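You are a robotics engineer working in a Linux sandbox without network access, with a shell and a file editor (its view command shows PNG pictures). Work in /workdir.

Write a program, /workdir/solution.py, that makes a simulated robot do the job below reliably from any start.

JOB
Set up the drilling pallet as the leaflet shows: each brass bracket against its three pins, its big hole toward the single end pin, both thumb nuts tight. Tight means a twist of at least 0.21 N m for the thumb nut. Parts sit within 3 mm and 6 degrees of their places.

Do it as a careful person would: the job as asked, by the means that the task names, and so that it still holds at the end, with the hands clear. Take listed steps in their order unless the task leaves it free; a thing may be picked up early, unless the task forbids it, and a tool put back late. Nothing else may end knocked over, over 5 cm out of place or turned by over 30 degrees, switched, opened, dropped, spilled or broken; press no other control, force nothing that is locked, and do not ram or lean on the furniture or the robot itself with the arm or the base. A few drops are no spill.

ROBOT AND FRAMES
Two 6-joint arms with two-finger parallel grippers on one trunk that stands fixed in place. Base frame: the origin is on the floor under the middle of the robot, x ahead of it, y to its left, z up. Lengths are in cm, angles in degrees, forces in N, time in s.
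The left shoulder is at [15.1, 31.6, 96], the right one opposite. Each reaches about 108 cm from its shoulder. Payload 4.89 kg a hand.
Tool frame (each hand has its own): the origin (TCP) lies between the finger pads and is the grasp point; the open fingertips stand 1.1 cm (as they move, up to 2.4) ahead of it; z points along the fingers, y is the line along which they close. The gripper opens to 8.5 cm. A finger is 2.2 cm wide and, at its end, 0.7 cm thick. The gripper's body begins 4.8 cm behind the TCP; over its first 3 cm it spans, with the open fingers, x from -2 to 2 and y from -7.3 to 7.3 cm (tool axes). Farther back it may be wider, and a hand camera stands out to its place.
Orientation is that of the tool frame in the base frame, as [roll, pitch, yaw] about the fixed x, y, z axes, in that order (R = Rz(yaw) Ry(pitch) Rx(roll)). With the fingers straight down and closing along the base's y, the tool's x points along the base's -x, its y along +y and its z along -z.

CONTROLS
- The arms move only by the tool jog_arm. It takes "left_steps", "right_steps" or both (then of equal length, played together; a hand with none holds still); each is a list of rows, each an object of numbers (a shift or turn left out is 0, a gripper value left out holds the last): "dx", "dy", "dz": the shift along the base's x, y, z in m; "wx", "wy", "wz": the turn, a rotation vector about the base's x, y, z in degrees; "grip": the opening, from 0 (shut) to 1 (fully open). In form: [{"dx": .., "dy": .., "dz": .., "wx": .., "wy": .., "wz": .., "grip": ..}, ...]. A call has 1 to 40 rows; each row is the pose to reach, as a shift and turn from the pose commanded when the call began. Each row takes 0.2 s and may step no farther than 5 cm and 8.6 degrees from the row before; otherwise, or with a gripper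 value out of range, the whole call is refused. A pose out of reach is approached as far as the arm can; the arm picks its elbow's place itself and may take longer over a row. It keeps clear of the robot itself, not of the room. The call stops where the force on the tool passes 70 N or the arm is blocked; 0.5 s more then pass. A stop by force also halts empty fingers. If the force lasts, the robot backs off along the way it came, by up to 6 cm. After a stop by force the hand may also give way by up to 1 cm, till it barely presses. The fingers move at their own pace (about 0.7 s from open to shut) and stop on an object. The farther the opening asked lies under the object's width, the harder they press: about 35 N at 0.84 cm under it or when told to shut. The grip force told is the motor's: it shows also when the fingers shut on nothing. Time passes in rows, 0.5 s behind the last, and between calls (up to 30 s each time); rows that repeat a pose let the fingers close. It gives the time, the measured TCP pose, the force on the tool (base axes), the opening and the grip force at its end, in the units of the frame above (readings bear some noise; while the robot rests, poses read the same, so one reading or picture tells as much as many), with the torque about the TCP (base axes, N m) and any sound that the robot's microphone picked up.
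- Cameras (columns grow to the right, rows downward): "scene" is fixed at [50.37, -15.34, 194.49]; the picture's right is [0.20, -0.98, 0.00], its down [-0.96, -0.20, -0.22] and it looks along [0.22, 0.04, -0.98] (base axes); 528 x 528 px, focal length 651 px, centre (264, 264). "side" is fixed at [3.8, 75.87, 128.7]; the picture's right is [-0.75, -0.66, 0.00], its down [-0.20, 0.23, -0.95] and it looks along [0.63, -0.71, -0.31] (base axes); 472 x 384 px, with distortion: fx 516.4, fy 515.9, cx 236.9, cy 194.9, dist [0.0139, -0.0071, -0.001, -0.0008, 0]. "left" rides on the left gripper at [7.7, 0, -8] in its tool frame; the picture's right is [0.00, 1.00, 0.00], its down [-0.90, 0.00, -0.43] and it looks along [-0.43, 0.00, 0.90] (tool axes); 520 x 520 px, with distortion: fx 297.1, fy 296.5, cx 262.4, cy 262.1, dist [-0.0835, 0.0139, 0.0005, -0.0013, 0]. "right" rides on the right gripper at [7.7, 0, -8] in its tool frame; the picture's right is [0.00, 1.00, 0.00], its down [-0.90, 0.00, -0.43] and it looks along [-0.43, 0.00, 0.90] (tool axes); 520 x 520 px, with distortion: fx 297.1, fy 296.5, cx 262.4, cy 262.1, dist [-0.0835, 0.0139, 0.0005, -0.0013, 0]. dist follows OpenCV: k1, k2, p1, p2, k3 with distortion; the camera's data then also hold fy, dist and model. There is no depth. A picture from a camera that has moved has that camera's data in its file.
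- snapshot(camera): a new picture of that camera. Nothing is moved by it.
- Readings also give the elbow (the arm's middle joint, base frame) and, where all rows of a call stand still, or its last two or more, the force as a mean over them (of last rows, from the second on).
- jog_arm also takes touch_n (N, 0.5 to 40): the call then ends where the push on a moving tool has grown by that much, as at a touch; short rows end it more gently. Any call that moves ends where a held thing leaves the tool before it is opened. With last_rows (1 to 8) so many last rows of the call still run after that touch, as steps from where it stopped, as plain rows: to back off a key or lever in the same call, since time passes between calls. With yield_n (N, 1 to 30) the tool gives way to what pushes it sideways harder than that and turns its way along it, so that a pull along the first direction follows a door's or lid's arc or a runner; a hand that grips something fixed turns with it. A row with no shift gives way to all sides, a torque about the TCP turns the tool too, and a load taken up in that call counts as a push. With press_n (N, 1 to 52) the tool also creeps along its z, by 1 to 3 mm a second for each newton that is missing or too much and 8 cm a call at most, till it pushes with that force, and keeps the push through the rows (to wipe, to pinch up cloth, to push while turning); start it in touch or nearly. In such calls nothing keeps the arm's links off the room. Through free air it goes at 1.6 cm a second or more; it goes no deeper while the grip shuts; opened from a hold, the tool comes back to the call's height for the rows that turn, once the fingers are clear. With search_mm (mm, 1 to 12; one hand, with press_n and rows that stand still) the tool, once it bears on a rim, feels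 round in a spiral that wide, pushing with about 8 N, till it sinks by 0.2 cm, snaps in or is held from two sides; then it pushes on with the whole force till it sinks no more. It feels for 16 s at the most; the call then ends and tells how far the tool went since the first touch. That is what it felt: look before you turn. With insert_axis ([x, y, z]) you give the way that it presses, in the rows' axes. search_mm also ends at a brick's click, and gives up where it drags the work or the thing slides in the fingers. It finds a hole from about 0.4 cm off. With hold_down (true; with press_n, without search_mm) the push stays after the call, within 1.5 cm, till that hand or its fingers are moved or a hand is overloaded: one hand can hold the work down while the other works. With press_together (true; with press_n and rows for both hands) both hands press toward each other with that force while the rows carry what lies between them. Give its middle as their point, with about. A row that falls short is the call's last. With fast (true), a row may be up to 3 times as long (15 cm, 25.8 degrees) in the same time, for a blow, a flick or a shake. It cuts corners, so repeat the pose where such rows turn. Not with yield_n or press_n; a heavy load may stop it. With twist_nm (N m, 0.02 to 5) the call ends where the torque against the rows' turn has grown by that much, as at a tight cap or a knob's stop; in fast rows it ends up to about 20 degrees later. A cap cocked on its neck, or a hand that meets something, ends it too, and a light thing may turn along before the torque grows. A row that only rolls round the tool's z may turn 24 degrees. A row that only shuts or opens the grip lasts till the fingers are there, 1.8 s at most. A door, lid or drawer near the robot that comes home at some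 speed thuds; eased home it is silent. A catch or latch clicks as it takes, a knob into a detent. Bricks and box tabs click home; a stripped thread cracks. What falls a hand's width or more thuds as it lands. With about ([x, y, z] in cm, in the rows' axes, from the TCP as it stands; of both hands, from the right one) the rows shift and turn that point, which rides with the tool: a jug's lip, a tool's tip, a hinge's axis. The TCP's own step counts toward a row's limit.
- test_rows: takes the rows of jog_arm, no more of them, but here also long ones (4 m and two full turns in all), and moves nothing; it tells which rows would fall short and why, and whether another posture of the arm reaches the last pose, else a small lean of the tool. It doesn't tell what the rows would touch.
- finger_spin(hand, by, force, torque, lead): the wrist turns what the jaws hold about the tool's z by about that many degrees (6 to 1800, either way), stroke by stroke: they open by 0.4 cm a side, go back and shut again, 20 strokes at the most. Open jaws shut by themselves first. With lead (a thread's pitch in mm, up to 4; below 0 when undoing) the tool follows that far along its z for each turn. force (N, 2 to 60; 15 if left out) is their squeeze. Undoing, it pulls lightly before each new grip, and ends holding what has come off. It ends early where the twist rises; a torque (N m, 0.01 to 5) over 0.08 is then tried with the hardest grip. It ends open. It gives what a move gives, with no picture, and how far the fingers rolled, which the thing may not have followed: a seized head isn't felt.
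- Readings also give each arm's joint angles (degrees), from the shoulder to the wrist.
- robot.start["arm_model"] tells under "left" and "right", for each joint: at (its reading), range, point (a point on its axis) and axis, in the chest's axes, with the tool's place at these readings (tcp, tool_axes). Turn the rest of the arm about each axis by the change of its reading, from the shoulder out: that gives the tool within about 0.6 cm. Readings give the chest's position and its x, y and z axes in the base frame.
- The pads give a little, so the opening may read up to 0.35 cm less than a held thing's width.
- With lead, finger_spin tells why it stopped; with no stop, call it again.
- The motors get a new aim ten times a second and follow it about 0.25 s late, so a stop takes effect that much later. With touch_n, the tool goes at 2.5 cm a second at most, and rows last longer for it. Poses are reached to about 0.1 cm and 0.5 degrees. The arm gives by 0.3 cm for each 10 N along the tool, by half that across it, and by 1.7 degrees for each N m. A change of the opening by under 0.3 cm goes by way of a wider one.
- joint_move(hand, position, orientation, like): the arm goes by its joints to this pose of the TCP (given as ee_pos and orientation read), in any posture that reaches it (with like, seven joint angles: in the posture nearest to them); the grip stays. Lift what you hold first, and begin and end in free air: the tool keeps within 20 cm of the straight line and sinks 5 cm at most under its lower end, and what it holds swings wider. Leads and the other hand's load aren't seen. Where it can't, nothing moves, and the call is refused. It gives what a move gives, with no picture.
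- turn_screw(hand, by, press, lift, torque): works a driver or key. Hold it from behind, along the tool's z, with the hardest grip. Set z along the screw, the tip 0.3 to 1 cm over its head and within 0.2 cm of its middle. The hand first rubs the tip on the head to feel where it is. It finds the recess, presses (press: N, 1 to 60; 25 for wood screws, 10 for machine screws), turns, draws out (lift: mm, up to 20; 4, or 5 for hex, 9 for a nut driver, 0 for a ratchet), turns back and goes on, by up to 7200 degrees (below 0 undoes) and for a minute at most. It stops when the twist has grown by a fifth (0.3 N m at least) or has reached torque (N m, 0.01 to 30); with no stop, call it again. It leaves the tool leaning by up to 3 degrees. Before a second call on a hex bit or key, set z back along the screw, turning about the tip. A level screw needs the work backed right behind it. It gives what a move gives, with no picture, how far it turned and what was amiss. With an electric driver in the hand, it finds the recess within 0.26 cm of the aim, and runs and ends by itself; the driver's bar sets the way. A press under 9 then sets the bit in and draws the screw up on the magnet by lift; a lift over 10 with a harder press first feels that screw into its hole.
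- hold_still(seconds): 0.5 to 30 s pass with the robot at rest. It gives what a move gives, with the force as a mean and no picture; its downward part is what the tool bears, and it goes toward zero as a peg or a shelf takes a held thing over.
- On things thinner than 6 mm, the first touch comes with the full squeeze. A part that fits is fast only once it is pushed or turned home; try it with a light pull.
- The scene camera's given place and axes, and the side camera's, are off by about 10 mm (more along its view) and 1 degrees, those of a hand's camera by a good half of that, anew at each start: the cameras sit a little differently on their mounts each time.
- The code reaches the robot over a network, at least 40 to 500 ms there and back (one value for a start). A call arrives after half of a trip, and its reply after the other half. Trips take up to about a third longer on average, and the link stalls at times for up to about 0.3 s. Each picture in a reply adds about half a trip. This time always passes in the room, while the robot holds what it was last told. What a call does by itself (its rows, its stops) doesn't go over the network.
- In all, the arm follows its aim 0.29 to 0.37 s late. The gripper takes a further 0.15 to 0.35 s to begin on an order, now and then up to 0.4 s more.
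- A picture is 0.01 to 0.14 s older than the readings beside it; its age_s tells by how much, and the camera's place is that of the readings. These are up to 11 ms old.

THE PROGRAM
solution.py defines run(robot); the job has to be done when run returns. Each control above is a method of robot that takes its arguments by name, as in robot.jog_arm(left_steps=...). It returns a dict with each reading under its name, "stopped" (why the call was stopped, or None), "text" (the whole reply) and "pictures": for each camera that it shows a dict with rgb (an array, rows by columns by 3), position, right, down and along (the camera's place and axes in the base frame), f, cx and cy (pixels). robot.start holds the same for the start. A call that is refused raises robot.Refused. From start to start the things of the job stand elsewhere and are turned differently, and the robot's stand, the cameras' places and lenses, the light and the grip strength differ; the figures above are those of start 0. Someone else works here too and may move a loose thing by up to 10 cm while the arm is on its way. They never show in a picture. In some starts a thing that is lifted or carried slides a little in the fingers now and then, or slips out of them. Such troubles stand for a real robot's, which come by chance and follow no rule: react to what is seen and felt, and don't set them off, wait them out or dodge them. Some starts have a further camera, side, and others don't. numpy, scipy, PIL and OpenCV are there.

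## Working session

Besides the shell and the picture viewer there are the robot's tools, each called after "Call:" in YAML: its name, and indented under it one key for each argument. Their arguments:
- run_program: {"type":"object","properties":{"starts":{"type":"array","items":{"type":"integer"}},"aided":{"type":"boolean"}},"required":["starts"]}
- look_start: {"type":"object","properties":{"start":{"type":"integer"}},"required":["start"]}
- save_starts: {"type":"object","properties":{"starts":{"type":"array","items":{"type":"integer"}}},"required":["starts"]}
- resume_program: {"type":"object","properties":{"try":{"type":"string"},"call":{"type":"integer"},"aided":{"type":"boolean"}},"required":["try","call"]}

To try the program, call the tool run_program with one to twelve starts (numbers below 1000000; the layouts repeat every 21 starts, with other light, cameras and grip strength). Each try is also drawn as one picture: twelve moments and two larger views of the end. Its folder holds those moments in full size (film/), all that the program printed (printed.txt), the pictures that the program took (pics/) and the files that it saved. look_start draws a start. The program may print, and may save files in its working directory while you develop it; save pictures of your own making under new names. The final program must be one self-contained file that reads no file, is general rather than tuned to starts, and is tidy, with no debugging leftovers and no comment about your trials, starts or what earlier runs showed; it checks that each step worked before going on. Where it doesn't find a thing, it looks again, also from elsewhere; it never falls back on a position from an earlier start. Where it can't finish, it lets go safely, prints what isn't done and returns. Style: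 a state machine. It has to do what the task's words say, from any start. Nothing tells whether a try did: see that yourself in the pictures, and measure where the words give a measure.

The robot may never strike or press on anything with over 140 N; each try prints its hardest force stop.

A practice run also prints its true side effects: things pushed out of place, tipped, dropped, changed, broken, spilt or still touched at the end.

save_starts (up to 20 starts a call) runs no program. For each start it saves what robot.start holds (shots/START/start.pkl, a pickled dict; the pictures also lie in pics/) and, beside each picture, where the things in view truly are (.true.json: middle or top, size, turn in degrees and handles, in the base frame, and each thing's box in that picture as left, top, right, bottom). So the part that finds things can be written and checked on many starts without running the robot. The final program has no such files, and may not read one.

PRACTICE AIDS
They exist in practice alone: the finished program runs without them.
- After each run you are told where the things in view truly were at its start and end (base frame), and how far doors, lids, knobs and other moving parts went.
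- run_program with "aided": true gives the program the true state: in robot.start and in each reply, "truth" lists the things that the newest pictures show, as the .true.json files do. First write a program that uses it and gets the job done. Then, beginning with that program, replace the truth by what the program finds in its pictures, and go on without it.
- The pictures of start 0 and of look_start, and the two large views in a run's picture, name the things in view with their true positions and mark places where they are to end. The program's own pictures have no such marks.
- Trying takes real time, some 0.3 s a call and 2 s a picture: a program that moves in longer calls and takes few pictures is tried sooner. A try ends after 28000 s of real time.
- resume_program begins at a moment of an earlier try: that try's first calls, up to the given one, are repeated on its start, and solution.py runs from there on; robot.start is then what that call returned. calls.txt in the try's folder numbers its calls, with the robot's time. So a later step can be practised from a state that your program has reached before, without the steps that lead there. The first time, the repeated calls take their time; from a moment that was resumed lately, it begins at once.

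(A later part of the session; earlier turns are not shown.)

```bash
cd /workdir; cat src/a_geometry.py
```

```text
"""Sets up the drilling pallet in the leaflet's order: pins, rest blocks, brackets,
heel posts, strap clamps, washers, thumb nuts.

Lengths are in cm and angles in degrees. A pose is a 4 x 4 matrix. The frame of a
part has its origin in the middle of its foot, z up and x along its length.
"""
from dataclasses import dataclass, field, replace
from functools import cached_property, lru_cache
from itertools import product, takewhile

import cv2
import numpy as np
from numpy.lib.stride_tricks import sliding_window_view
from numpy.linalg import inv, norm
from scipy import ndimage
from scipy.optimize import least_squares
from scipy.spatial import ConvexHull
from scipy.spatial.transform import Rotation, Slerp

X, Y, Z = np.eye(3)


# ---------------------------------------------------------------- poses

def shift(x=0.0, y=0.0, z=0.0):
    pose = np.eye(4)
    pose[:3, 3] = x, y, z
    return pose


def turn(vector):
    pose = np.eye(4)
    pose[:3, :3] = cv2.Rodrigues(np.radians(np.asarray(vector, float)))[0]
    return pose


def turn_of(pose):
    return Rotation.from_matrix(pose[:3, :3]).as_rotvec(degrees=True)


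def placed(pose, points):
    return np.asarray(points, float) @ pose[:3, :3].T + pose[:3, 3]


def unit(vectors):
    return vectors / np.maximum(norm(vectors, axis=-1, keepdims=True), 1e-9)


def wrapped(angle):
    return (angle + 180) % 360 - 180


def heading(vector):
    return np.degrees(np.arctan2(vector[..., 1], vector[..., 0]))


def slant(direction):
    """The angle between a unit vector and straight up."""
    return np.degrees(np.arccos(np.clip(direction[..., 2], -1, 1)))


def steps(low, high, pitch):
    return np.linspace(low, high, int(np.ceil((high - low) / pitch - 1e-9)) + 1)


def lattice(low, high, pitch):
    axes = [steps(a, b, pitch) for a, b in zip(low, high)]
    return np.stack(np.meshgrid(*axes, indexing="ij"), -1)


# ---------------------------------------------------------------- shapes

def circle(centre, radius, normal=Z, pitch=0.2):
    """Points and tangents of a circle whose normal lies along y or z."""
    angle = np.linspace(0, 2 * np.pi, max(12, int(2 * np.pi * radius / pitch)), endpoint=False)
    spokes = np.outer(np.cos(angle), X) + np.outer(np.sin(angle), np.cross(normal, X))
    return np.asarray(centre) + radius * spokes, np.cross(normal, spokes)


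def segment(start, end, pitch=0.2):
    """Points and tangents of a straight edge."""
    count = int(np.clip(norm(end - start) / pitch, 1, 30))
    along = (np.arange(count) + 0.5) / count
    return start + np.outer(along, end - start), np.tile(unit(end - start), (count, 1))


class Solid:
    """A convex body, given by its corners."""

    def __init__(self, corners):
        self.corners = np.array(corners, float)
        self.hull = ConvexHull(self.corners)
        self.planes = np.unique(self.hull.equations.round(6), axis=0)

    @cached_property
    def creases(self):
        hull, found = self.hull, []
        for face, others in enumerate(hull.neighbors):
            for other in others:
                if other > face and hull.equations[face, :3] @ hull.equations[other, :3] < 0.85:
                    ends = np.intersect1d(hull.simplices[face], hull.simplices[other])
                    found.append(segment(*self.corners[ends]))
        return found

    def edges(self, eye):
        return self.creases

    def cuts(self, eye, points, reach):
        """Which rays from the eye meet the body within reach times the way to their point."""
        room = -(self.planes[:, :3] @ eye + self.planes[:, 3] + 0.012)
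        rate = (points - eye) @ self.planes[:, :3].T + 1e-12
        when = room / rate
        enter = np.where(rate < 0, when, 0).max(1)
        return enter < np.where(rate > 0, when, reach).min(1)

    def skin(self, pitch):
        """Points spread over the surface."""
        points = lattice(self.corners.min(0), self.corners.max(0), pitch).reshape(-1, 3)
        depth = points @ self.planes[:, :3].T + self.planes[:, 3]
        face, gap = depth.argmax(1), depth.max(1)
        return (points - gap[:, None] * self.planes[face, :3])[abs(gap) < pitch / 2]


class Cylinder(Solid):
    def __init__(self, radius, foot, top, x=0.0, y=0.0):
        self.radius = radius
        self.ends = np.array([[x, y, foot], [x, y, top]])
        super().__init__(np.vstack([circle(end, radius, pitch=radius / 4)[0] for end in self.ends]))

    @cached_property
    def creases(self):
        return [circle(end, self.radius) for end in self.ends]

    def edges(self, eye):
        toward = (eye - self.ends[0]) * (1, 1, 0)
        near = self.radius / max(norm(toward), self.radius)
        toward = unit(toward) * self.radius
        aside = np.array([-toward[1], toward[0], 0]) * np.sqrt(1 - near ** 2)
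        return self.creases + [segment(*(self.ends + near * toward + s * aside)) for s in (1, -1)]

    def skin(self, pitch):
        foot, top = self.ends
        rings = [circle(foot + h * Z, self.radius, pitch=pitch * 0.7)
                 for h in steps(0, top[2] - foot[2], pitch)]
        rings += [circle(end, self.radius / 2, pitch=pitch) for end in self.ends]
        return np.vstack([ring[0] for ring in rings])


def box(xs, ys, zs):
    return Solid(list(product(xs, ys, zs)))


def both(half):
    return -half, half


class Shape:
    """Convex bodies, the mouths (centre, radius, normal) of holes in them, and a colour."""

    def __init__(self, tint, solids, holes=(), pitch=0.25):
        self.tint, self.solids, self.pitch = tint, solids, pitch
        self.holes = [(np.array(c, float), n, circle(c, r, n, 0.12)) for c, r, n in holes]
        self.corners = np.vstack([solid.corners for solid in solids])
        self.middle = (self.corners.min(0) + self.corners.max(0)) / 2
        self.radius = norm(self.corners - self.middle, axis=1).max()

    @cached_property
    def skin(self):
        return np.vstack([solid.skin(self.pitch) for solid in self.solids])

    def cuts(self, eye, points, reach=1.0):
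        return np.any([solid.cuts(eye, points, reach) for solid in self.solids], axis=0)

    def contains(self, points, depth):
        return np.any([(points @ solid.planes[:, :3].T + solid.planes[:, 3]).max(1) < -depth
                       for solid in self.solids], axis=0)

    def outline(self, eye):
        """The edges seen from the eye: points, normals across the line of sight (outward on
        the contour), and which of the points lie on the contour and which round a hole."""
        edges = [edge for solid in self.solids for edge in solid.edges(eye)]
        plain = sum(len(edge[0]) for edge in edges)
        edges += [rim for centre, normal, rim in self.holes if unit(eye - centre) @ normal > 0.25]
        points, tangents = (np.vstack(column) for column in zip(*edges))
        seen = np.flatnonzero(~self.cuts(eye, points))
        points = points[seen]
        normals = unit(np.cross(tangents[seen], points - eye))
        free = [~self.cuts(eye, points + s * 0.06 * normals, 9.0) for s in (1, -1)]
        normals[free[1]] *= -1
        return points, normals, free[0] | free[1], seen >= plain


# The pallet's frame lies in the middle of its top face, x along its length. It has two
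# like stations, half a turn apart; these are the places in the one toward +x.
PALLET_HEIGHT = 2.2
HEEL_X, STUD_X, WORK_X = 3.8, 6.8, 10.0
STUD_TOP = 6.5
PIN_HOLES = [(WORK_X, -3.925), (11.825, -2.2), (11.825, 2.2)]
BUSH_RADIUS = 0.93
BUSHES = np.array([(s * x, s * y, 0) for s in (1, -1) for x, y in PIN_HOLES + [(HEEL_X, 0)]])
PALLET = Shape(
    "grey",
    [box(both(14.5), both(6.2), (-1.45, 0)), box(both(16), both(6.5), (-PALLET_HEIGHT, -1.45))]
    + [Cylinder(0.38, 0, STUD_TOP, x) for x in both(STUD_X)]
    + [Cylinder(0.28, 0, 0.8, x, y) for x, y in product(both(WORK_X), both(2))],
    [(centre, BUSH_RADIUS, Z) for centre in BUSHES], pitch=0.45)

RACK_HOLES = list(product((-8.15, -4.35, -0.55, 3.55), both(2)))
RACK_PEGS = list(product([7.95], both(2)))
RACK = Shape("blue", [box(both(9.78), both(3.55), (0, 1.45))], pitch=0.45)
PEGS = Shape("grey", [Cylinder(r, 1.45, top, x, y)
                      for x, y in RACK_PEGS for r, top in ((0.7, 2.6), (0.38, 3.15))])

PIN = Shape("steel", [Cylinder(0.6, 0.2, 3.6), Cylinder(0.48, 0, 3.8)])
BLOCK = Shape("grey", [box(both(3), both(1.1), (0, 1.2))],
              [((x, 0, z), 0.39, n) for x in both(2) for z, n in ((1.2, Z), (0, -Z))])
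BRACKET = Shape(
    "brass",
    [box(both(3.3), both(1.2), (0, 0.7)), box(both(2.8), both(0.4), (0.7, 3.0)),
     box((1.9, 2.9), both(0.7), (3.2, 3.6)), box((-2.9, -1.9), both(0.7), (3.2, 3.6))],
    [((x, 0.4 * s, z), r, s * Y) for s in (1, -1) for x, z, r in ((1.7, 1.9, 0.75), (-1.2, 1.8, 0.28))])
POST = Shape("black", [Cylinder(0.38, 0, 1), Cylinder(0.53, 0.15, 1.4), Cylinder(0.95, 1.4, 5.5),
                       Cylinder(0.32, 5.5, 6.27)])
STRAP = Shape(
    "red",
    [Solid([(x, y, z) for y in both(1.1)
            for x, z in ((-4.1, 0), (-4.1, 1.2), (2.5, 1.2), (4.1, 0.5), (4.1, 0))])],
    [((x, 0, z), 0.47, n) for x in (0.1, -2.9) for z, n in ((1.2, Z), (0, -Z))])
WASHER = Shape("black", [Cylinder(1.11, 0, 0.4)], [((0, 0, 0.4), 0.4, Z), ((0, 0, 0), 0.4, -Z)])
NUT = Shape("steel", [Cylinder(0.74, 0, 1), Cylinder(1.45, 1, 1.8)],
            [((0, 0, 1.8), 0.43, Z), ((0, 0, 0), 0.43, -Z)])
LEAFLET = Shape("white", [Solid([(x, y, z) for y in both(21) for x, z in ((0, 0), (15, 26), (18, 0))])])


# ---------------------------------------------------------------- kinds of parts

@dataclass
class Faces:
    """Two opposite faces that the pads can pinch, as x and z spans of a frame midway between."""
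    width: float
    xs: tuple
    zs: tuple
    frame: np.ndarray = field(default_factory=shift)
    cost: float = 0.0


@dataclass(eq=False)
class Kind:
    name: str
    shape: Shape
    seats: list  # its poses in a station
    entry: float  # how far above its seat it meets the hole, dowels or stud that guide it
    drop: float  # how far above its seat it may be let go
    twins: np.ndarray  # the turns that leave it looking the same
    rests: list  # the attitudes in which it can lie, upright first
    faces: list


def twins(shape, count, flips=False):
    over = shift(*shape.middle) @ turn(180 * X) @ shift(*-shape.middle)
    return np.array([flip @ turn(360 / count * n * Z)
                     for flip in [shift(), over][:1 + flips] for n in range(count)])


UPRIGHT, ON_SIDE, ON_OTHER_SIDE, UPSIDE_DOWN = (turn(angle * X) for angle in (0, 90, -90, 180))
ON_END = turn(-90 * Y)


def flat_faces(height, xs, ys, cost):
    """The foot and the top of a part."""
    return Faces(height, xs, ys, shift(z=height / 2) @ ON_SIDE, cost)


def end_faces(length, ys, zs, cost):
    return Faces(length, ys, zs, turn(90 * Z), cost)


PINS = Kind("locating pin", PIN, [shift(x, y, -1.4) for x, y in PIN_HOLES], 1.4, -0.3,
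            twins(PIN, 24, True), [UPRIGHT, ON_SIDE],
            [Faces(1.2, both(0.3), (0.2, 3.6)), flat_faces(3.8, both(0.35), both(0.35), 2.0)])
BLOCKS = Kind("rest block", BLOCK, [shift(WORK_X) @ turn(90 * Z)], 0.8, 0.55,
              twins(BLOCK, 2, True), [UPRIGHT, ON_SIDE, ON_END],
              [Faces(2.2, both(3), (0, 1.2)), end_faces(6.0, both(1.1), (0, 1.2), 1.5),
               flat_faces(1.2, both(3), both(1.1), 1.0)])
BRACKETS = Kind("bracket", BRACKET, [shift(WORK_X + 0.08, -0.08, 1.2) @ turn(-90 * Z)], 1.2, 0.0,
                twins(BRACKET, 1), [UPRIGHT, turn(100 * X), turn(-100 * X), UPSIDE_DOWN],
                [Faces(0.8, both(2.8), (0.7, 3.0)), Faces(2.4, both(3.3), (0, 0.7), cost=2.0),
                 end_faces(6.6, both(1.2), (0, 0.7), 2.0), flat_faces(3.0, both(1.8), both(0.4), 2.0)])
POSTS = Kind("heel post", POST, [shift(HEEL_X, 0, -1.3)], 1.3, -0.3,
             twins(POST, 24), [UPRIGHT, ON_SIDE],
             [Faces(2.0, both(0.3), (1.5, 5.4)), flat_faces(6.3, both(0.3), both(0.3), 3.0)])
STRAPS = Kind("strap clamp", STRAP, [shift(STUD_X - 0.1, 0, 4.2)], 2.3, 0.0,
              twins(STRAP, 1), [UPRIGHT, ON_SIDE, ON_OTHER_SIDE, UPSIDE_DOWN, ON_END],
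              [Faces(2.2, (-4.1, 3.0), (0, 1.2)), flat_faces(1.2, (-4.1, 2.5), both(1.1), 1.0),
               end_faces(8.2, both(1.1), (0, 0.8), 9.0)])
WASHERS = Kind("washer", WASHER, [shift(STUD_X, 0, 5.4)], 1.1, 0.5,
               twins(WASHER, 24, True), [UPRIGHT],
               [Faces(2.3, both(0.3), (0, 0.4)), flat_faces(0.4, both(0.8), both(0.8), 3.0)])
NUTS = Kind("thumb nut", NUT, [shift(STUD_X, 0, 5.8)], 0.7, 0.0,
            twins(NUT, 24), [UPRIGHT, UPSIDE_DOWN, ON_SIDE, turn(54 * X)],
            [Faces(2.94, both(0.3), (1, 1.8)), flat_faces(1.8, both(0.6), both(0.6), 2.0)])
LEAFLET_ORDER = [PINS, BLOCKS, BRACKETS, POSTS, STRAPS, WASHERS, NUTS]
```

```bash
cd /workdir; cat src/b_vision.py
```

```text
# ---------------------------------------------------------------- pictures

EDGE_BINS = 12


def ramp(values, low, high):
    return np.clip((values - low) / (high - low), 0, 1).astype(np.float32)


def sampled(image, pixels, border=0.0):
    grid = np.asarray(pixels, np.float32)
    flat = grid if grid.ndim == 3 else grid.reshape(1, -1, 2)
    values = cv2.remap(image, flat, None, cv2.INTER_LINEAR, borderValue=[border] * 4)
    return values.reshape(grid.shape[:-1] + image.shape[2:])


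def disc(radius):
    return cv2.getStructuringElement(cv2.MORPH_ELLIPSE, (2 * int(radius) + 1,) * 2)


def blobs(mask):
    return cv2.findContours(mask.astype(np.uint8), cv2.RETR_EXTERNAL, cv2.CHAIN_APPROX_NONE)[0]


def told_pose(picture):
    """The camera's pose as the picture gives it."""
    pose = shift(*picture["position"])
    axes = np.column_stack([picture[name] for name in ("right", "down", "along")])
    pose[:3, :3] = Rotation.from_matrix(axes).as_matrix()
    return pose


class View:
    """A picture with its camera. Where hidden is set, the robot is in the way."""

    def __init__(self, picture):
        self.rgb = np.asarray(picture["rgb"], np.float32)
        self.pose = told_pose(picture)
        self.focal = np.array([picture["f"], picture.get("fy", picture["f"])])
        self.centre = np.array([picture["cx"], picture["cy"]]) - 0.5
        self.lens = np.array(picture.get("dist", np.zeros(5)), float)
        self.hidden = np.zeros(self.rgb.shape[:2], np.float32)
        self.picture, self.smaller = picture, {}

    def reduced(self, factor):
        """The same view with fewer pixels."""
        if factor <= 1:
            return self
        if factor not in self.smaller:
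            view = self.smaller[factor] = View(self.picture)
            view.rgb, view.hidden = (cv2.resize(image, None, None, 1 / factor, 1 / factor, cv2.INTER_AREA)
                                     for image in (self.rgb, self.hidden))
            view.focal, view.centre = self.focal / factor, (self.centre + 0.5) / factor - 0.5
        self.smaller[factor].pose = self.pose
        return self.smaller[factor]

    def without(self, things):
        """The same view, blind to the edges of these things, given as (shape, pose)."""
        view = View(self.picture)
        view.pose, view.hidden = self.pose, self.hidden.copy()
        for shape, pose in things:
            outline = Trace(self, shape, pose, things)
            strokes = outline.across[:, ::-1] * (1, -1) * max(shape.radius / 30, 0.1) * self.scale(pose[:3, 3])
            ends = np.stack([outline.pixels - strokes, outline.pixels + strokes], 1)
            cv2.polylines(view.hidden, np.round(ends * 8).astype(np.int32), False, 1, 3, shift=3)
        return view

    @property
    def eye(self):
        return self.pose[:3, 3]

    def project(self, points):
        local = (np.asarray(points) - self.eye) @ self.pose[:3, :3]
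        depth = np.maximum(local[..., 2], norm(local[..., :2], axis=-1) / 3 + 1e-6)
        x, y = local[..., 0] / depth, local[..., 1] / depth
        k1, k2, p1, p2, k3 = self.lens
        r = x * x + y * y
        gain = 1 + r * (k1 + r * (k2 + r * k3))
        bent = (x * gain + 2 * p1 * x * y + p2 * (r + 2 * x * x),
                y * gain + 2 * p2 * x * y + p1 * (r + 2 * y * y))
        return np.stack(bent, -1) * self.focal + self.centre

    def on_level(self, pixels, height):
        """Where the rays through these pixels meet a level plane."""
        bent = (np.reshape(pixels, (-1, 1, 2)) - self.centre) / self.focal
        flat = cv2.undistortPoints(bent, np.eye(3), self.lens)[:, 0]
        rays = np.c_[flat, np.ones(len(flat))] @ self.pose[:3, :3].T
        return self.eye + rays * ((height - self.eye[2]) / np.minimum(rays[:, 2:], -0.05))

    def scale(self, point):
        """Pixels per cm at a point."""
        return self.focal[0] / norm(point - self.eye)

    def shows(self, pixels):
        return sampled(self.hidden, pixels, 1.0) < 0.1

    def silhouette(self, bodies, margin=0):
        """The pixels covered by convex bodies, each given by its corners."""
        mask = np.zeros(self.hidden.shape, np.uint8)
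        for corners in bodies:
            hull = cv2.convexHull(np.round(self.project(corners) * 8).astype(np.int32))
            cv2.fillConvexPoly(mask, hull, 1, shift=3)
        return cv2.dilate(mask, disc(margin)) > 0

    def covered_by(self, shape, pose, margin=0):
        return self.silhouette([placed(pose, solid.corners) for solid in shape.solids], margin)

    @cached_property
    def grey(self):
        return self.rgb.mean(2)

    @cached_property
    def gradients(self):
        tone = cv2.GaussianBlur(np.sqrt(self.rgb + 10) * 24, (0, 0), 0.6)
        return [cv2.Scharr(tone, -1, *order, scale=1 / 32) for order in ((1, 0), (0, 1))]

    @cached_property
    def edge_maps(self):
        """For each direction, how clearly an edge runs across it near each pixel."""
        gx, gy = self.gradients
        xx, xy, yy = (gx * gx).mean(2), (gx * gy).mean(2), (gy * gy).mean(2)
        floor = cv2.dilate(xx + yy, disc(1)) + 30
        maps = []
        for angle in np.arange(EDGE_BINS) * 2 * np.pi / EDGE_BINS:
            along = np.maximum((xx - yy) * np.cos(angle) + 2 * xy * np.sin(angle), 0)
            clear = (along ** 3 / ((xx + yy + 1e-3) ** 2 * floor)).astype(np.float32) * (self.hidden < 0.2)
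            maps.append(cv2.GaussianBlur(cv2.dilate(clear, disc(1)), (0, 0), 0.8))
        return np.array(maps)

    @cached_property
    def tints(self):
        """How well each pixel fits each colour, judged against the bench's own colour."""
        red, green, blue = np.log(cv2.GaussianBlur(self.rgb, (0, 0), 0.7) + 12).transpose(2, 0, 1)
        warm, yellow = red - green, green - blue
        woody = (warm > 0.03) & (warm < 0.35) & (yellow > 0.17) & (yellow < 0.55) & (green > 4.3)
        if woody.mean() < 0.02:
            woody[:] = True
        bench_warm, bench_yellow, bench_light = (np.median(c[woody]) for c in (warm, yellow, green))
        warm, yellow, light = warm - bench_warm, yellow - bench_yellow, green - bench_light
        pale = ramp(-(warm + yellow), 0.12, 0.24)
        tints = {"red": ramp(warm, 0.2, 0.4), "blue": ramp(-(warm + yellow), 0.65, 0.9)}
        plain = (1 - tints["red"]) * (1 - tints["blue"])
        tints["brass"] = np.maximum(ramp(yellow - 1.2 * warm, 0.08, 0.2) * ramp(yellow, -0.2, -0.1),
                                    ramp(light, 0.25, 0.35) * ramp(yellow - 1.2 * warm, -0.08, 0.02)) * plain
        plain *= 1 - tints["brass"]
        tints["black"] = np.maximum(ramp(-light, 0.7, 1.0), pale * ramp(-light, 0.15, 0.5)) * plain
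        tints["grey"] = np.maximum(pale * plain, tints["black"])
        tints["steel"] = np.maximum(pale, ramp(-light, 0.3, 0.6)) * plain
        tints["white"] = pale * plain * ramp(light, -0.45, -0.25)
        tints["bench"] = plain * (1 - tints["grey"])
        return tints


# ---------------------------------------------------------------- fitting shapes to pictures

@dataclass
class Fit:
    pose: np.ndarray
    edges: float = 0.0  # share of the outline that lies on edges of the picture
    holes: float = 0.0  # the same for the holes alone
    colour: float = 0.0  # share of the silhouette that has the shape's colour
    seen: float = 0.0  # share of the outline that nothing hides

    @property
    def score(self):
        return self.edges * (0.4 + 0.6 * min(self.colour / 0.8, 1)) * min(self.seen / 0.3, 1)


def freedom(shifts=(), turns=()):
    """The ways a pose may change; the length of each vector is the change to be expected."""
    return np.array([np.r_[v, 0, 0, 0] for v in shifts] + [np.r_[0, 0, 0, v] for v in turns]).T


SLIDING = freedom((X, Y), [10 * Z])
TUMBLING = freedom((X, Y, Z), (15 * X, 15 * Y, 15 * Z))


class Trace:
    """The outline of a shape as one view would show it."""

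    def __init__(self, view, shape, pose, blockers=(), whole=False):
        points, normals, contour, hole = shape.outline(placed(inv(pose), view.eye))
        points, normals = placed(pose, points), normals @ pose[:3, :3].T
        pixels = view.project(points)
        seen = view.shows(pixels) | whole
        for other, where in blockers:
            back = inv(where)
            seen &= ~other.cuts(placed(back, view.eye), placed(back, points), 0.995)
        self.view, self.seen = view, seen.mean()
        self.points, self.pixels, self.contour, self.hole = (
            values[seen] for values in (points, pixels, contour, hole))
        self.motion = np.stack([view.project(self.points + 0.01 * axis) - self.pixels
                                for axis in (X, Y, Z)], -1) * 100
        tangents = np.cross(normals[seen], self.points - view.eye)
        across = unit(np.einsum("nij,nj->ni", self.motion, tangents))[:, ::-1] * (1, -1)
        outward = np.einsum("ni,nij,nj->n", across, self.motion, normals[seen])
        self.across = across * np.sign(outward)[:, None]
        self.weights = np.where(self.contour, 1.0, np.where(self.hole, 0.7, 0.35))

    def nearest_edges(self, reach):
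        """For each point, the way in pixels to the likeliest edge, and how clear that is."""
        if not len(self.pixels):
            return np.zeros(0), np.zeros(0)
        way = np.arange(-reach - 1, reach + 1.01, 0.5)
        line = self.pixels[:, None] + way[:, None] * self.across[:, None]
        gx, gy = (sampled(gradient, line) for gradient in self.view.gradients)
        nx, ny = self.across.T[:, :, None, None]
        across = np.sqrt(((gx * nx + gy * ny) ** 2).mean(2))
        along = np.sqrt(((gx * ny - gy * nx) ** 2).mean(2))[:, 2:-2]
        before, peak, after = across[:, :-4], across[:, 2:-2], across[:, 4:]
        crest = (peak >= across[:, 1:-3]) & (peak >= across[:, 3:-1]) & (peak > 1.5 * along)
        merit = crest * peak / (peak + 15) * np.exp(-(way[2:-2] / reach) ** 2)
        best = np.arange(len(line)), merit.argmax(1)
        bend = np.maximum(2 * peak[best] - before[best] - after[best], 1e-3)
        offsets = way[2:-2][best[1]] + np.clip((after[best] - before[best]) / (2 * bend), -0.5, 0.5)
        return offsets, crest[best] * ramp(peak[best], 2.0, 6.0)


def judged(views, shape, pose, blockers=()):
    """How well the views agree with a shape in this pose."""
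    hits, weights, holes, colours, seen = [], [], [], [], []
    for view in views:
        outline = Trace(view, shape, pose, blockers)
        offsets, clear = outline.nearest_edges(1.5)
        slack = 0.5 + 0.02 * view.scale(pose[:3, 3])
        hits.append(clear * ramp(abs(offsets), 2 * slack, slack))
        weights.append(outline.weights)
        holes.append(outline.hole)
        seen.append(outline.seen)
        if len(outline.points) > 2:
            inside = view.covered_by(shape, pose) & view.silhouette([outline.points]) & (view.hidden == 0)
            colours.extend(view.tints[shape.tint][inside])
    hits, weights, holes = map(np.concatenate, (hits, weights, holes))
    if not colours:
        return Fit(pose)
    return Fit(pose, np.average(hits, weights=weights), hits[holes].sum() / max(holes.sum(), 1),
               float(np.mean(colours)), max(seen))


def refined(views, shape, pose, free, blockers=(), reaches=(3, 2.5, 2, 1.5, 1.5)):
    """Moves a pose, in the ways that are free, until its outline lies on the pictures' edges."""
    moved = np.zeros(free.shape[1])
    for reach in reaches:
        pivot = placed(pose, shape.middle)
        rows, offsets, weights = [], [], []
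        for view in views:
            outline = Trace(view, shape, pose, blockers)
            offset, clear = outline.nearest_edges(reach)
            pull = np.einsum("ni,nij->nj", outline.across, outline.motion)
            rows.append(np.c_[pull, np.radians(np.cross(outline.points - pivot, pull))] @ free)
            offsets.append(offset)
            weights.append(clear * outline.weights)
        rows, offsets, weights = map(np.concatenate, (rows, offsets, weights))
        step = np.zeros_like(moved)
        for _ in range(5):
            trust = weights / (1 + ((offsets - rows @ step) / (0.4 * reach)) ** 2)
            step = np.linalg.solve(rows.T * trust @ rows + np.eye(len(step)),
                                   rows.T @ (trust * offsets) - moved)
        moved += step
        change = free @ step
        pose = shift(*(pivot + change[:3])) @ turn(change[3:]) @ shift(*-pivot) @ pose
    return judged(views, shape, pose, blockers)


def matches(views, shape, attitudes, middles, blockers=()):
    """Scores the shape's outline for each attitude (rows) at each place of its middle."""
    centre = middles.mean(0)
    scores = np.zeros((len(attitudes), len(middles)))
    for view in views:
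        origin = np.round(view.project(centre)).astype(int)
        spots = np.round(view.project(middles) - view.project(centre)).astype(int).clip(-90, 90)
        low, size = spots.min(0), np.ptp(spots, axis=0) + 1
        span = int(min(1.6 * shape.radius * view.scale(centre), 250)) + 6
        window = np.float32([[1, 0, span - origin[0] - low[0]], [0, 1, span - origin[1] - low[1]]])
        layers = [*view.edge_maps, cv2.GaussianBlur(view.tints[shape.tint], (0, 0), 1)]
        layers = np.array([cv2.warpAffine(layer * (1 - view.hidden), window, tuple(size + 2 * span))
                           for layer in layers])
        patches = sliding_window_view(layers, size[::-1], axis=(1, 2))
        inset = np.clip(0.2 * view.scale(centre), 1.5, 3)
        for row, attitude in enumerate(attitudes):
            outline = Trace(view, shape, shift(*centre) @ attitude @ shift(*-shape.middle), blockers, whole=True)
            rim, outward = outline.pixels[outline.contour], outline.across[outline.contour] * inset
            if len(rim) < 5:
                continue
            bins = np.round(heading(outline.across) / 180 * EDGE_BINS).astype(int) % EDGE_BINS
            layer = np.r_[bins, np.full(2 * len(rim), EDGE_BINS)]
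            pixels = np.vstack([outline.pixels, rim - outward, rim + outward]) - origin + span
            u, v = np.round(pixels).astype(int).clip(0, 2 * span).T
            weight = np.r_[outline.weights / outline.weights.sum(), np.repeat([0.5, -0.25], len(rim)) / len(rim)]
            total = np.tensordot(weight.astype(np.float32), patches[layer, v, u], 1)
            scores[row] += total[spots[:, 1] - low[1], spots[:, 0] - low[0]]
    return scores / len(views)


def search_pitch(shape):
    """The size of a pixel, in cm, that will do to find a shape."""
    return min(shape.radius / 24, 0.2)


def coarse_views(views, shape, place):
    return [view.reduced(round(view.scale(place) * search_pitch(shape))) for view in views]


def searched(views, shape, attitudes, middles, free, blockers=(), tries=3):
    """The best fits, in order, among the given attitudes and places of the shape's middle."""
    coarse = coarse_views(views, shape, middles[0])
    scores = matches(coarse, shape, attitudes, middles, blockers if free is SLIDING else ())
    fits = []
    for row in np.argsort(-scores.max(1))[:tries]:
        middle = middles[scores[row].argmax()]
        near = middles[norm(middles - middle, axis=1) < 0.5]
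        middle = near[matches(coarse, shape, [attitudes[row]], near, blockers).argmax()]
        pose = shift(*middle) @ attitudes[row] @ shift(*-shape.middle)
        pose = refined(coarse, shape, pose, free, blockers, (2.5, 2, 1.5)).pose
        fits.append(refined(views, shape, pose, free, blockers))
    return sorted(fits, key=lambda fit: -fit.score)


def attitude_of(pose):
    return shift(*-pose[:3, 3]) @ pose


def found_near(views, shape, pose, reach, yaws=(0,), blockers=()):
    """The best fit of a shape that may have slid by reach, and turned by one of the yaws."""
    offsets = lattice((-reach, -reach, 0), (reach, reach, 0), search_pitch(shape)).reshape(-1, 3)
    attitudes = [turn(yaw * Z) @ attitude_of(pose) for yaw in yaws]
    return searched(views, shape, attitudes, placed(pose, shape.middle) + offsets, SLIDING, blockers)[0]


def found_slab(view, shape, tint, level):
    """Finds the pallet or the rack, whose frame lies at that level, as a patch of colour."""
    slab = shape.solids[0].corners
    size, top = np.ptp(slab, axis=0)[:2], level + slab[:, 2].max()
    scale = view.focal[0] / (view.eye[2] - top)
    mask = cv2.morphologyEx((view.tints[tint] > 0.5).astype(np.uint8), cv2.MORPH_CLOSE, disc(0.7 * scale))
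    mask = ndimage.binary_fill_holes(mask).astype(np.uint8)
    fits = []
    for blob in blobs(cv2.morphologyEx(mask, cv2.MORPH_OPEN, disc(size[1] * scale / 6))):
        ground = view.on_level(blob, top)[:, :2].astype(np.float32)
        centre, sides, yaw = cv2.minAreaRect(ground)
        if np.all(abs(np.sort(sides)[::-1] / size - 1) < 0.35):
            pose = shift(*centre, level) @ turn((yaw + 90 * (sides[0] < sides[1])) * Z)
            fits.append(found_near([view], shape, pose, 2.5, range(-8, 9, 2)))
    return max(fits, key=lambda fit: fit.score, default=Fit(np.eye(4)))


def found_leaflet(view, middle):
    """Finds the leaflet by its lower edge: paper behind it, bench before it and at its ends."""
    ground = lattice((0, -55, 0), (50, 55, 0), 0.5)[:, :, 0]
    pattern = np.ones((10, 92), np.float32)
    pattern[4:, 4:-4] = -1
    best, pose = -np.inf, None
    for yaw in range(-45, 46):
        frame = shift(*middle) @ turn(yaw * Z)
        wood = sampled(view.tints["bench"], view.project(placed(frame, ground)), 0.5)
        votes = cv2.matchTemplate(wood - 0.5, pattern, cv2.TM_CCORR)
        i, j = np.unravel_index(votes.argmax(), votes.shape)
        if votes[i, j] > best:
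            best, pose = votes[i, j], frame @ shift(*ground[i + 3, j + 45])
    return pose if best > 0.2 * pattern.size else None


def stances(kind, rest, pitch):
    """The attitudes that look different, as a part lying in one way is turned on the spot."""
    axis = rest[2, :3]
    alike = np.sum(kind.twins[:, :3, :3] @ axis @ axis > 0.999)
    return [turn(yaw * Z) @ rest for yaw in np.arange(0, 360 / alike if alike < 4 else 1, pitch)]


def leanings(kind, attitude):
    """The attitudes that look different, as a part is tipped from this one in any direction."""
    found, known = [], np.zeros((0, 4, 4))
    tips = [(0, 0)] + [(tip, way) for tip, pitch in ((12, 60), (24, 30), (38, 30), (52, 30)) for way in range(0, 360, pitch)]
    for (tip, way), yaw in product(tips, (0, -10, 10)):
        leaning = turn(tip * turn(way * Z)[:3, 0]) @ turn(yaw * Z) @ attitude
        if np.all(norm(known - leaning, axis=(1, 2)) > 0.23):
            found.append(leaning)
            known = np.vstack([known, [leaning @ attitude_of(twin) for twin in kind.twins]])
    return found


def resting_height(shape, attitude):
    """The height of a shape's middle over what it lies on."""
    return -placed(attitude, shape.corners - shape.middle)[:, 2].min()


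def bush_pixels(view, pallet, reach):
    """The centres of the pallet's dark bushes in a picture, by the bushes' numbers."""
    pitch, rim = 0.1, 13
    half = np.array([15 + reach, 7 + reach, 0])
    ground = lattice(-half, half, pitch)[:, :, 0]
    pixels = view.project(placed(pallet, ground))
    spot = norm(lattice((-rim, -rim), (rim, rim), 1), axis=-1) * pitch > BUSH_RADIUS
    likeness = cv2.matchTemplate(sampled(view.grey, pixels), spot.astype(np.float32), cv2.TM_CCOEFF_NORMED)
    likeness = np.pad(likeness, rim).clip(0) * cv2.erode(view.shows(pixels).astype(np.uint8), disc(9))
    cells = np.round((BUSHES + half)[:, :2] / pitch).astype(int)
    wide, far = cv2.dilate(likeness, disc(4)), int(reach / pitch)
    votes = sum(wide[i - far:i + far + 1, j - far:j + far + 1] ** 2 for i, j in cells)
    cells += np.array(np.unravel_index(cv2.blur(votes, (3, 3)).argmax(), votes.shape)) - far
    spokes, radii = circle((0, 0, 0), 1, pitch=0.13)[0], np.arange(0.75, 1.2, 0.01)
    found = {}
    for number, (i, j) in enumerate(cells):
        around = np.s_[i - 6:i + 7, j - 6:j + 7]
        if likeness[around].max() < 0.55:
            continue
        centre = ground[around].reshape(-1, 3)[likeness[around].argmax()]
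        for _ in range(3):
            rays = view.project(placed(pallet, centre + spokes[:, None] * radii[:, None]))
            rise = ndimage.gaussian_filter1d(sampled(view.grey, rays), 4, order=1, mode="nearest")
            ring = least_squares(lambda c, edge: spokes[:, :2] @ c[:2] + c[2] - edge, [0, 0, BUSH_RADIUS],
                                 loss="cauchy", f_scale=0.02, args=[radii[rise.argmax(1)]])
            centre = centre + (*ring.x[:2], 0)
        if np.mean(abs(ring.fun) < 0.05) > 0.7 and abs(ring.x[2] - BUSH_RADIUS) < 0.09:
            found[number] = view.project(placed(pallet, centre))
    return found


def nudge(change):
    return shift(*change[:3]) @ turn(change[3:6])


def adjusted(shots, mount, pallet):
    """Corrects a hand camera's mount and the pallet's pose together. Each shot is a view, the
    tool's pose and the bushes found. Also gives the error that remains, in pixels."""
    def changed(change):
        return mount @ nudge(change), shift(*change[6:9]) @ pallet @ turn(change[9] * Z)

    def errors(change):
        camera, plate = changed(change)
        gaps = []
        for view, tool, bushes in shots:
            view.pose = tool @ camera
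            gaps += list(view.project(placed(plate, BUSHES[list(bushes)])) - list(bushes.values()))
        return np.r_[0.3 * change[:6], np.ravel(gaps)]

    result = least_squares(errors, least_squares(errors, np.zeros(10)).x, loss="cauchy", f_scale=0.5)
    return *changed(result.x), np.mean(abs(errors(result.x)[6:]))


def aligned(view, seeming, pallet):
    """Corrects a fixed camera's pose, from where the pallet seems to be and where it is."""
    seeming = refined([view], PALLET, seeming, freedom((X, Y, 2 * Z), (X, Y, Z))).pose
    told, pixels = view.pose, view.project(placed(seeming, PALLET.corners))

    def errors(change):
        view.pose = told @ nudge(change)
        return np.r_[0.5 * change, (view.project(placed(pallet, PALLET.corners)) - pixels).ravel()]

    return told @ nudge(least_squares(errors, np.zeros(6)).x)
```

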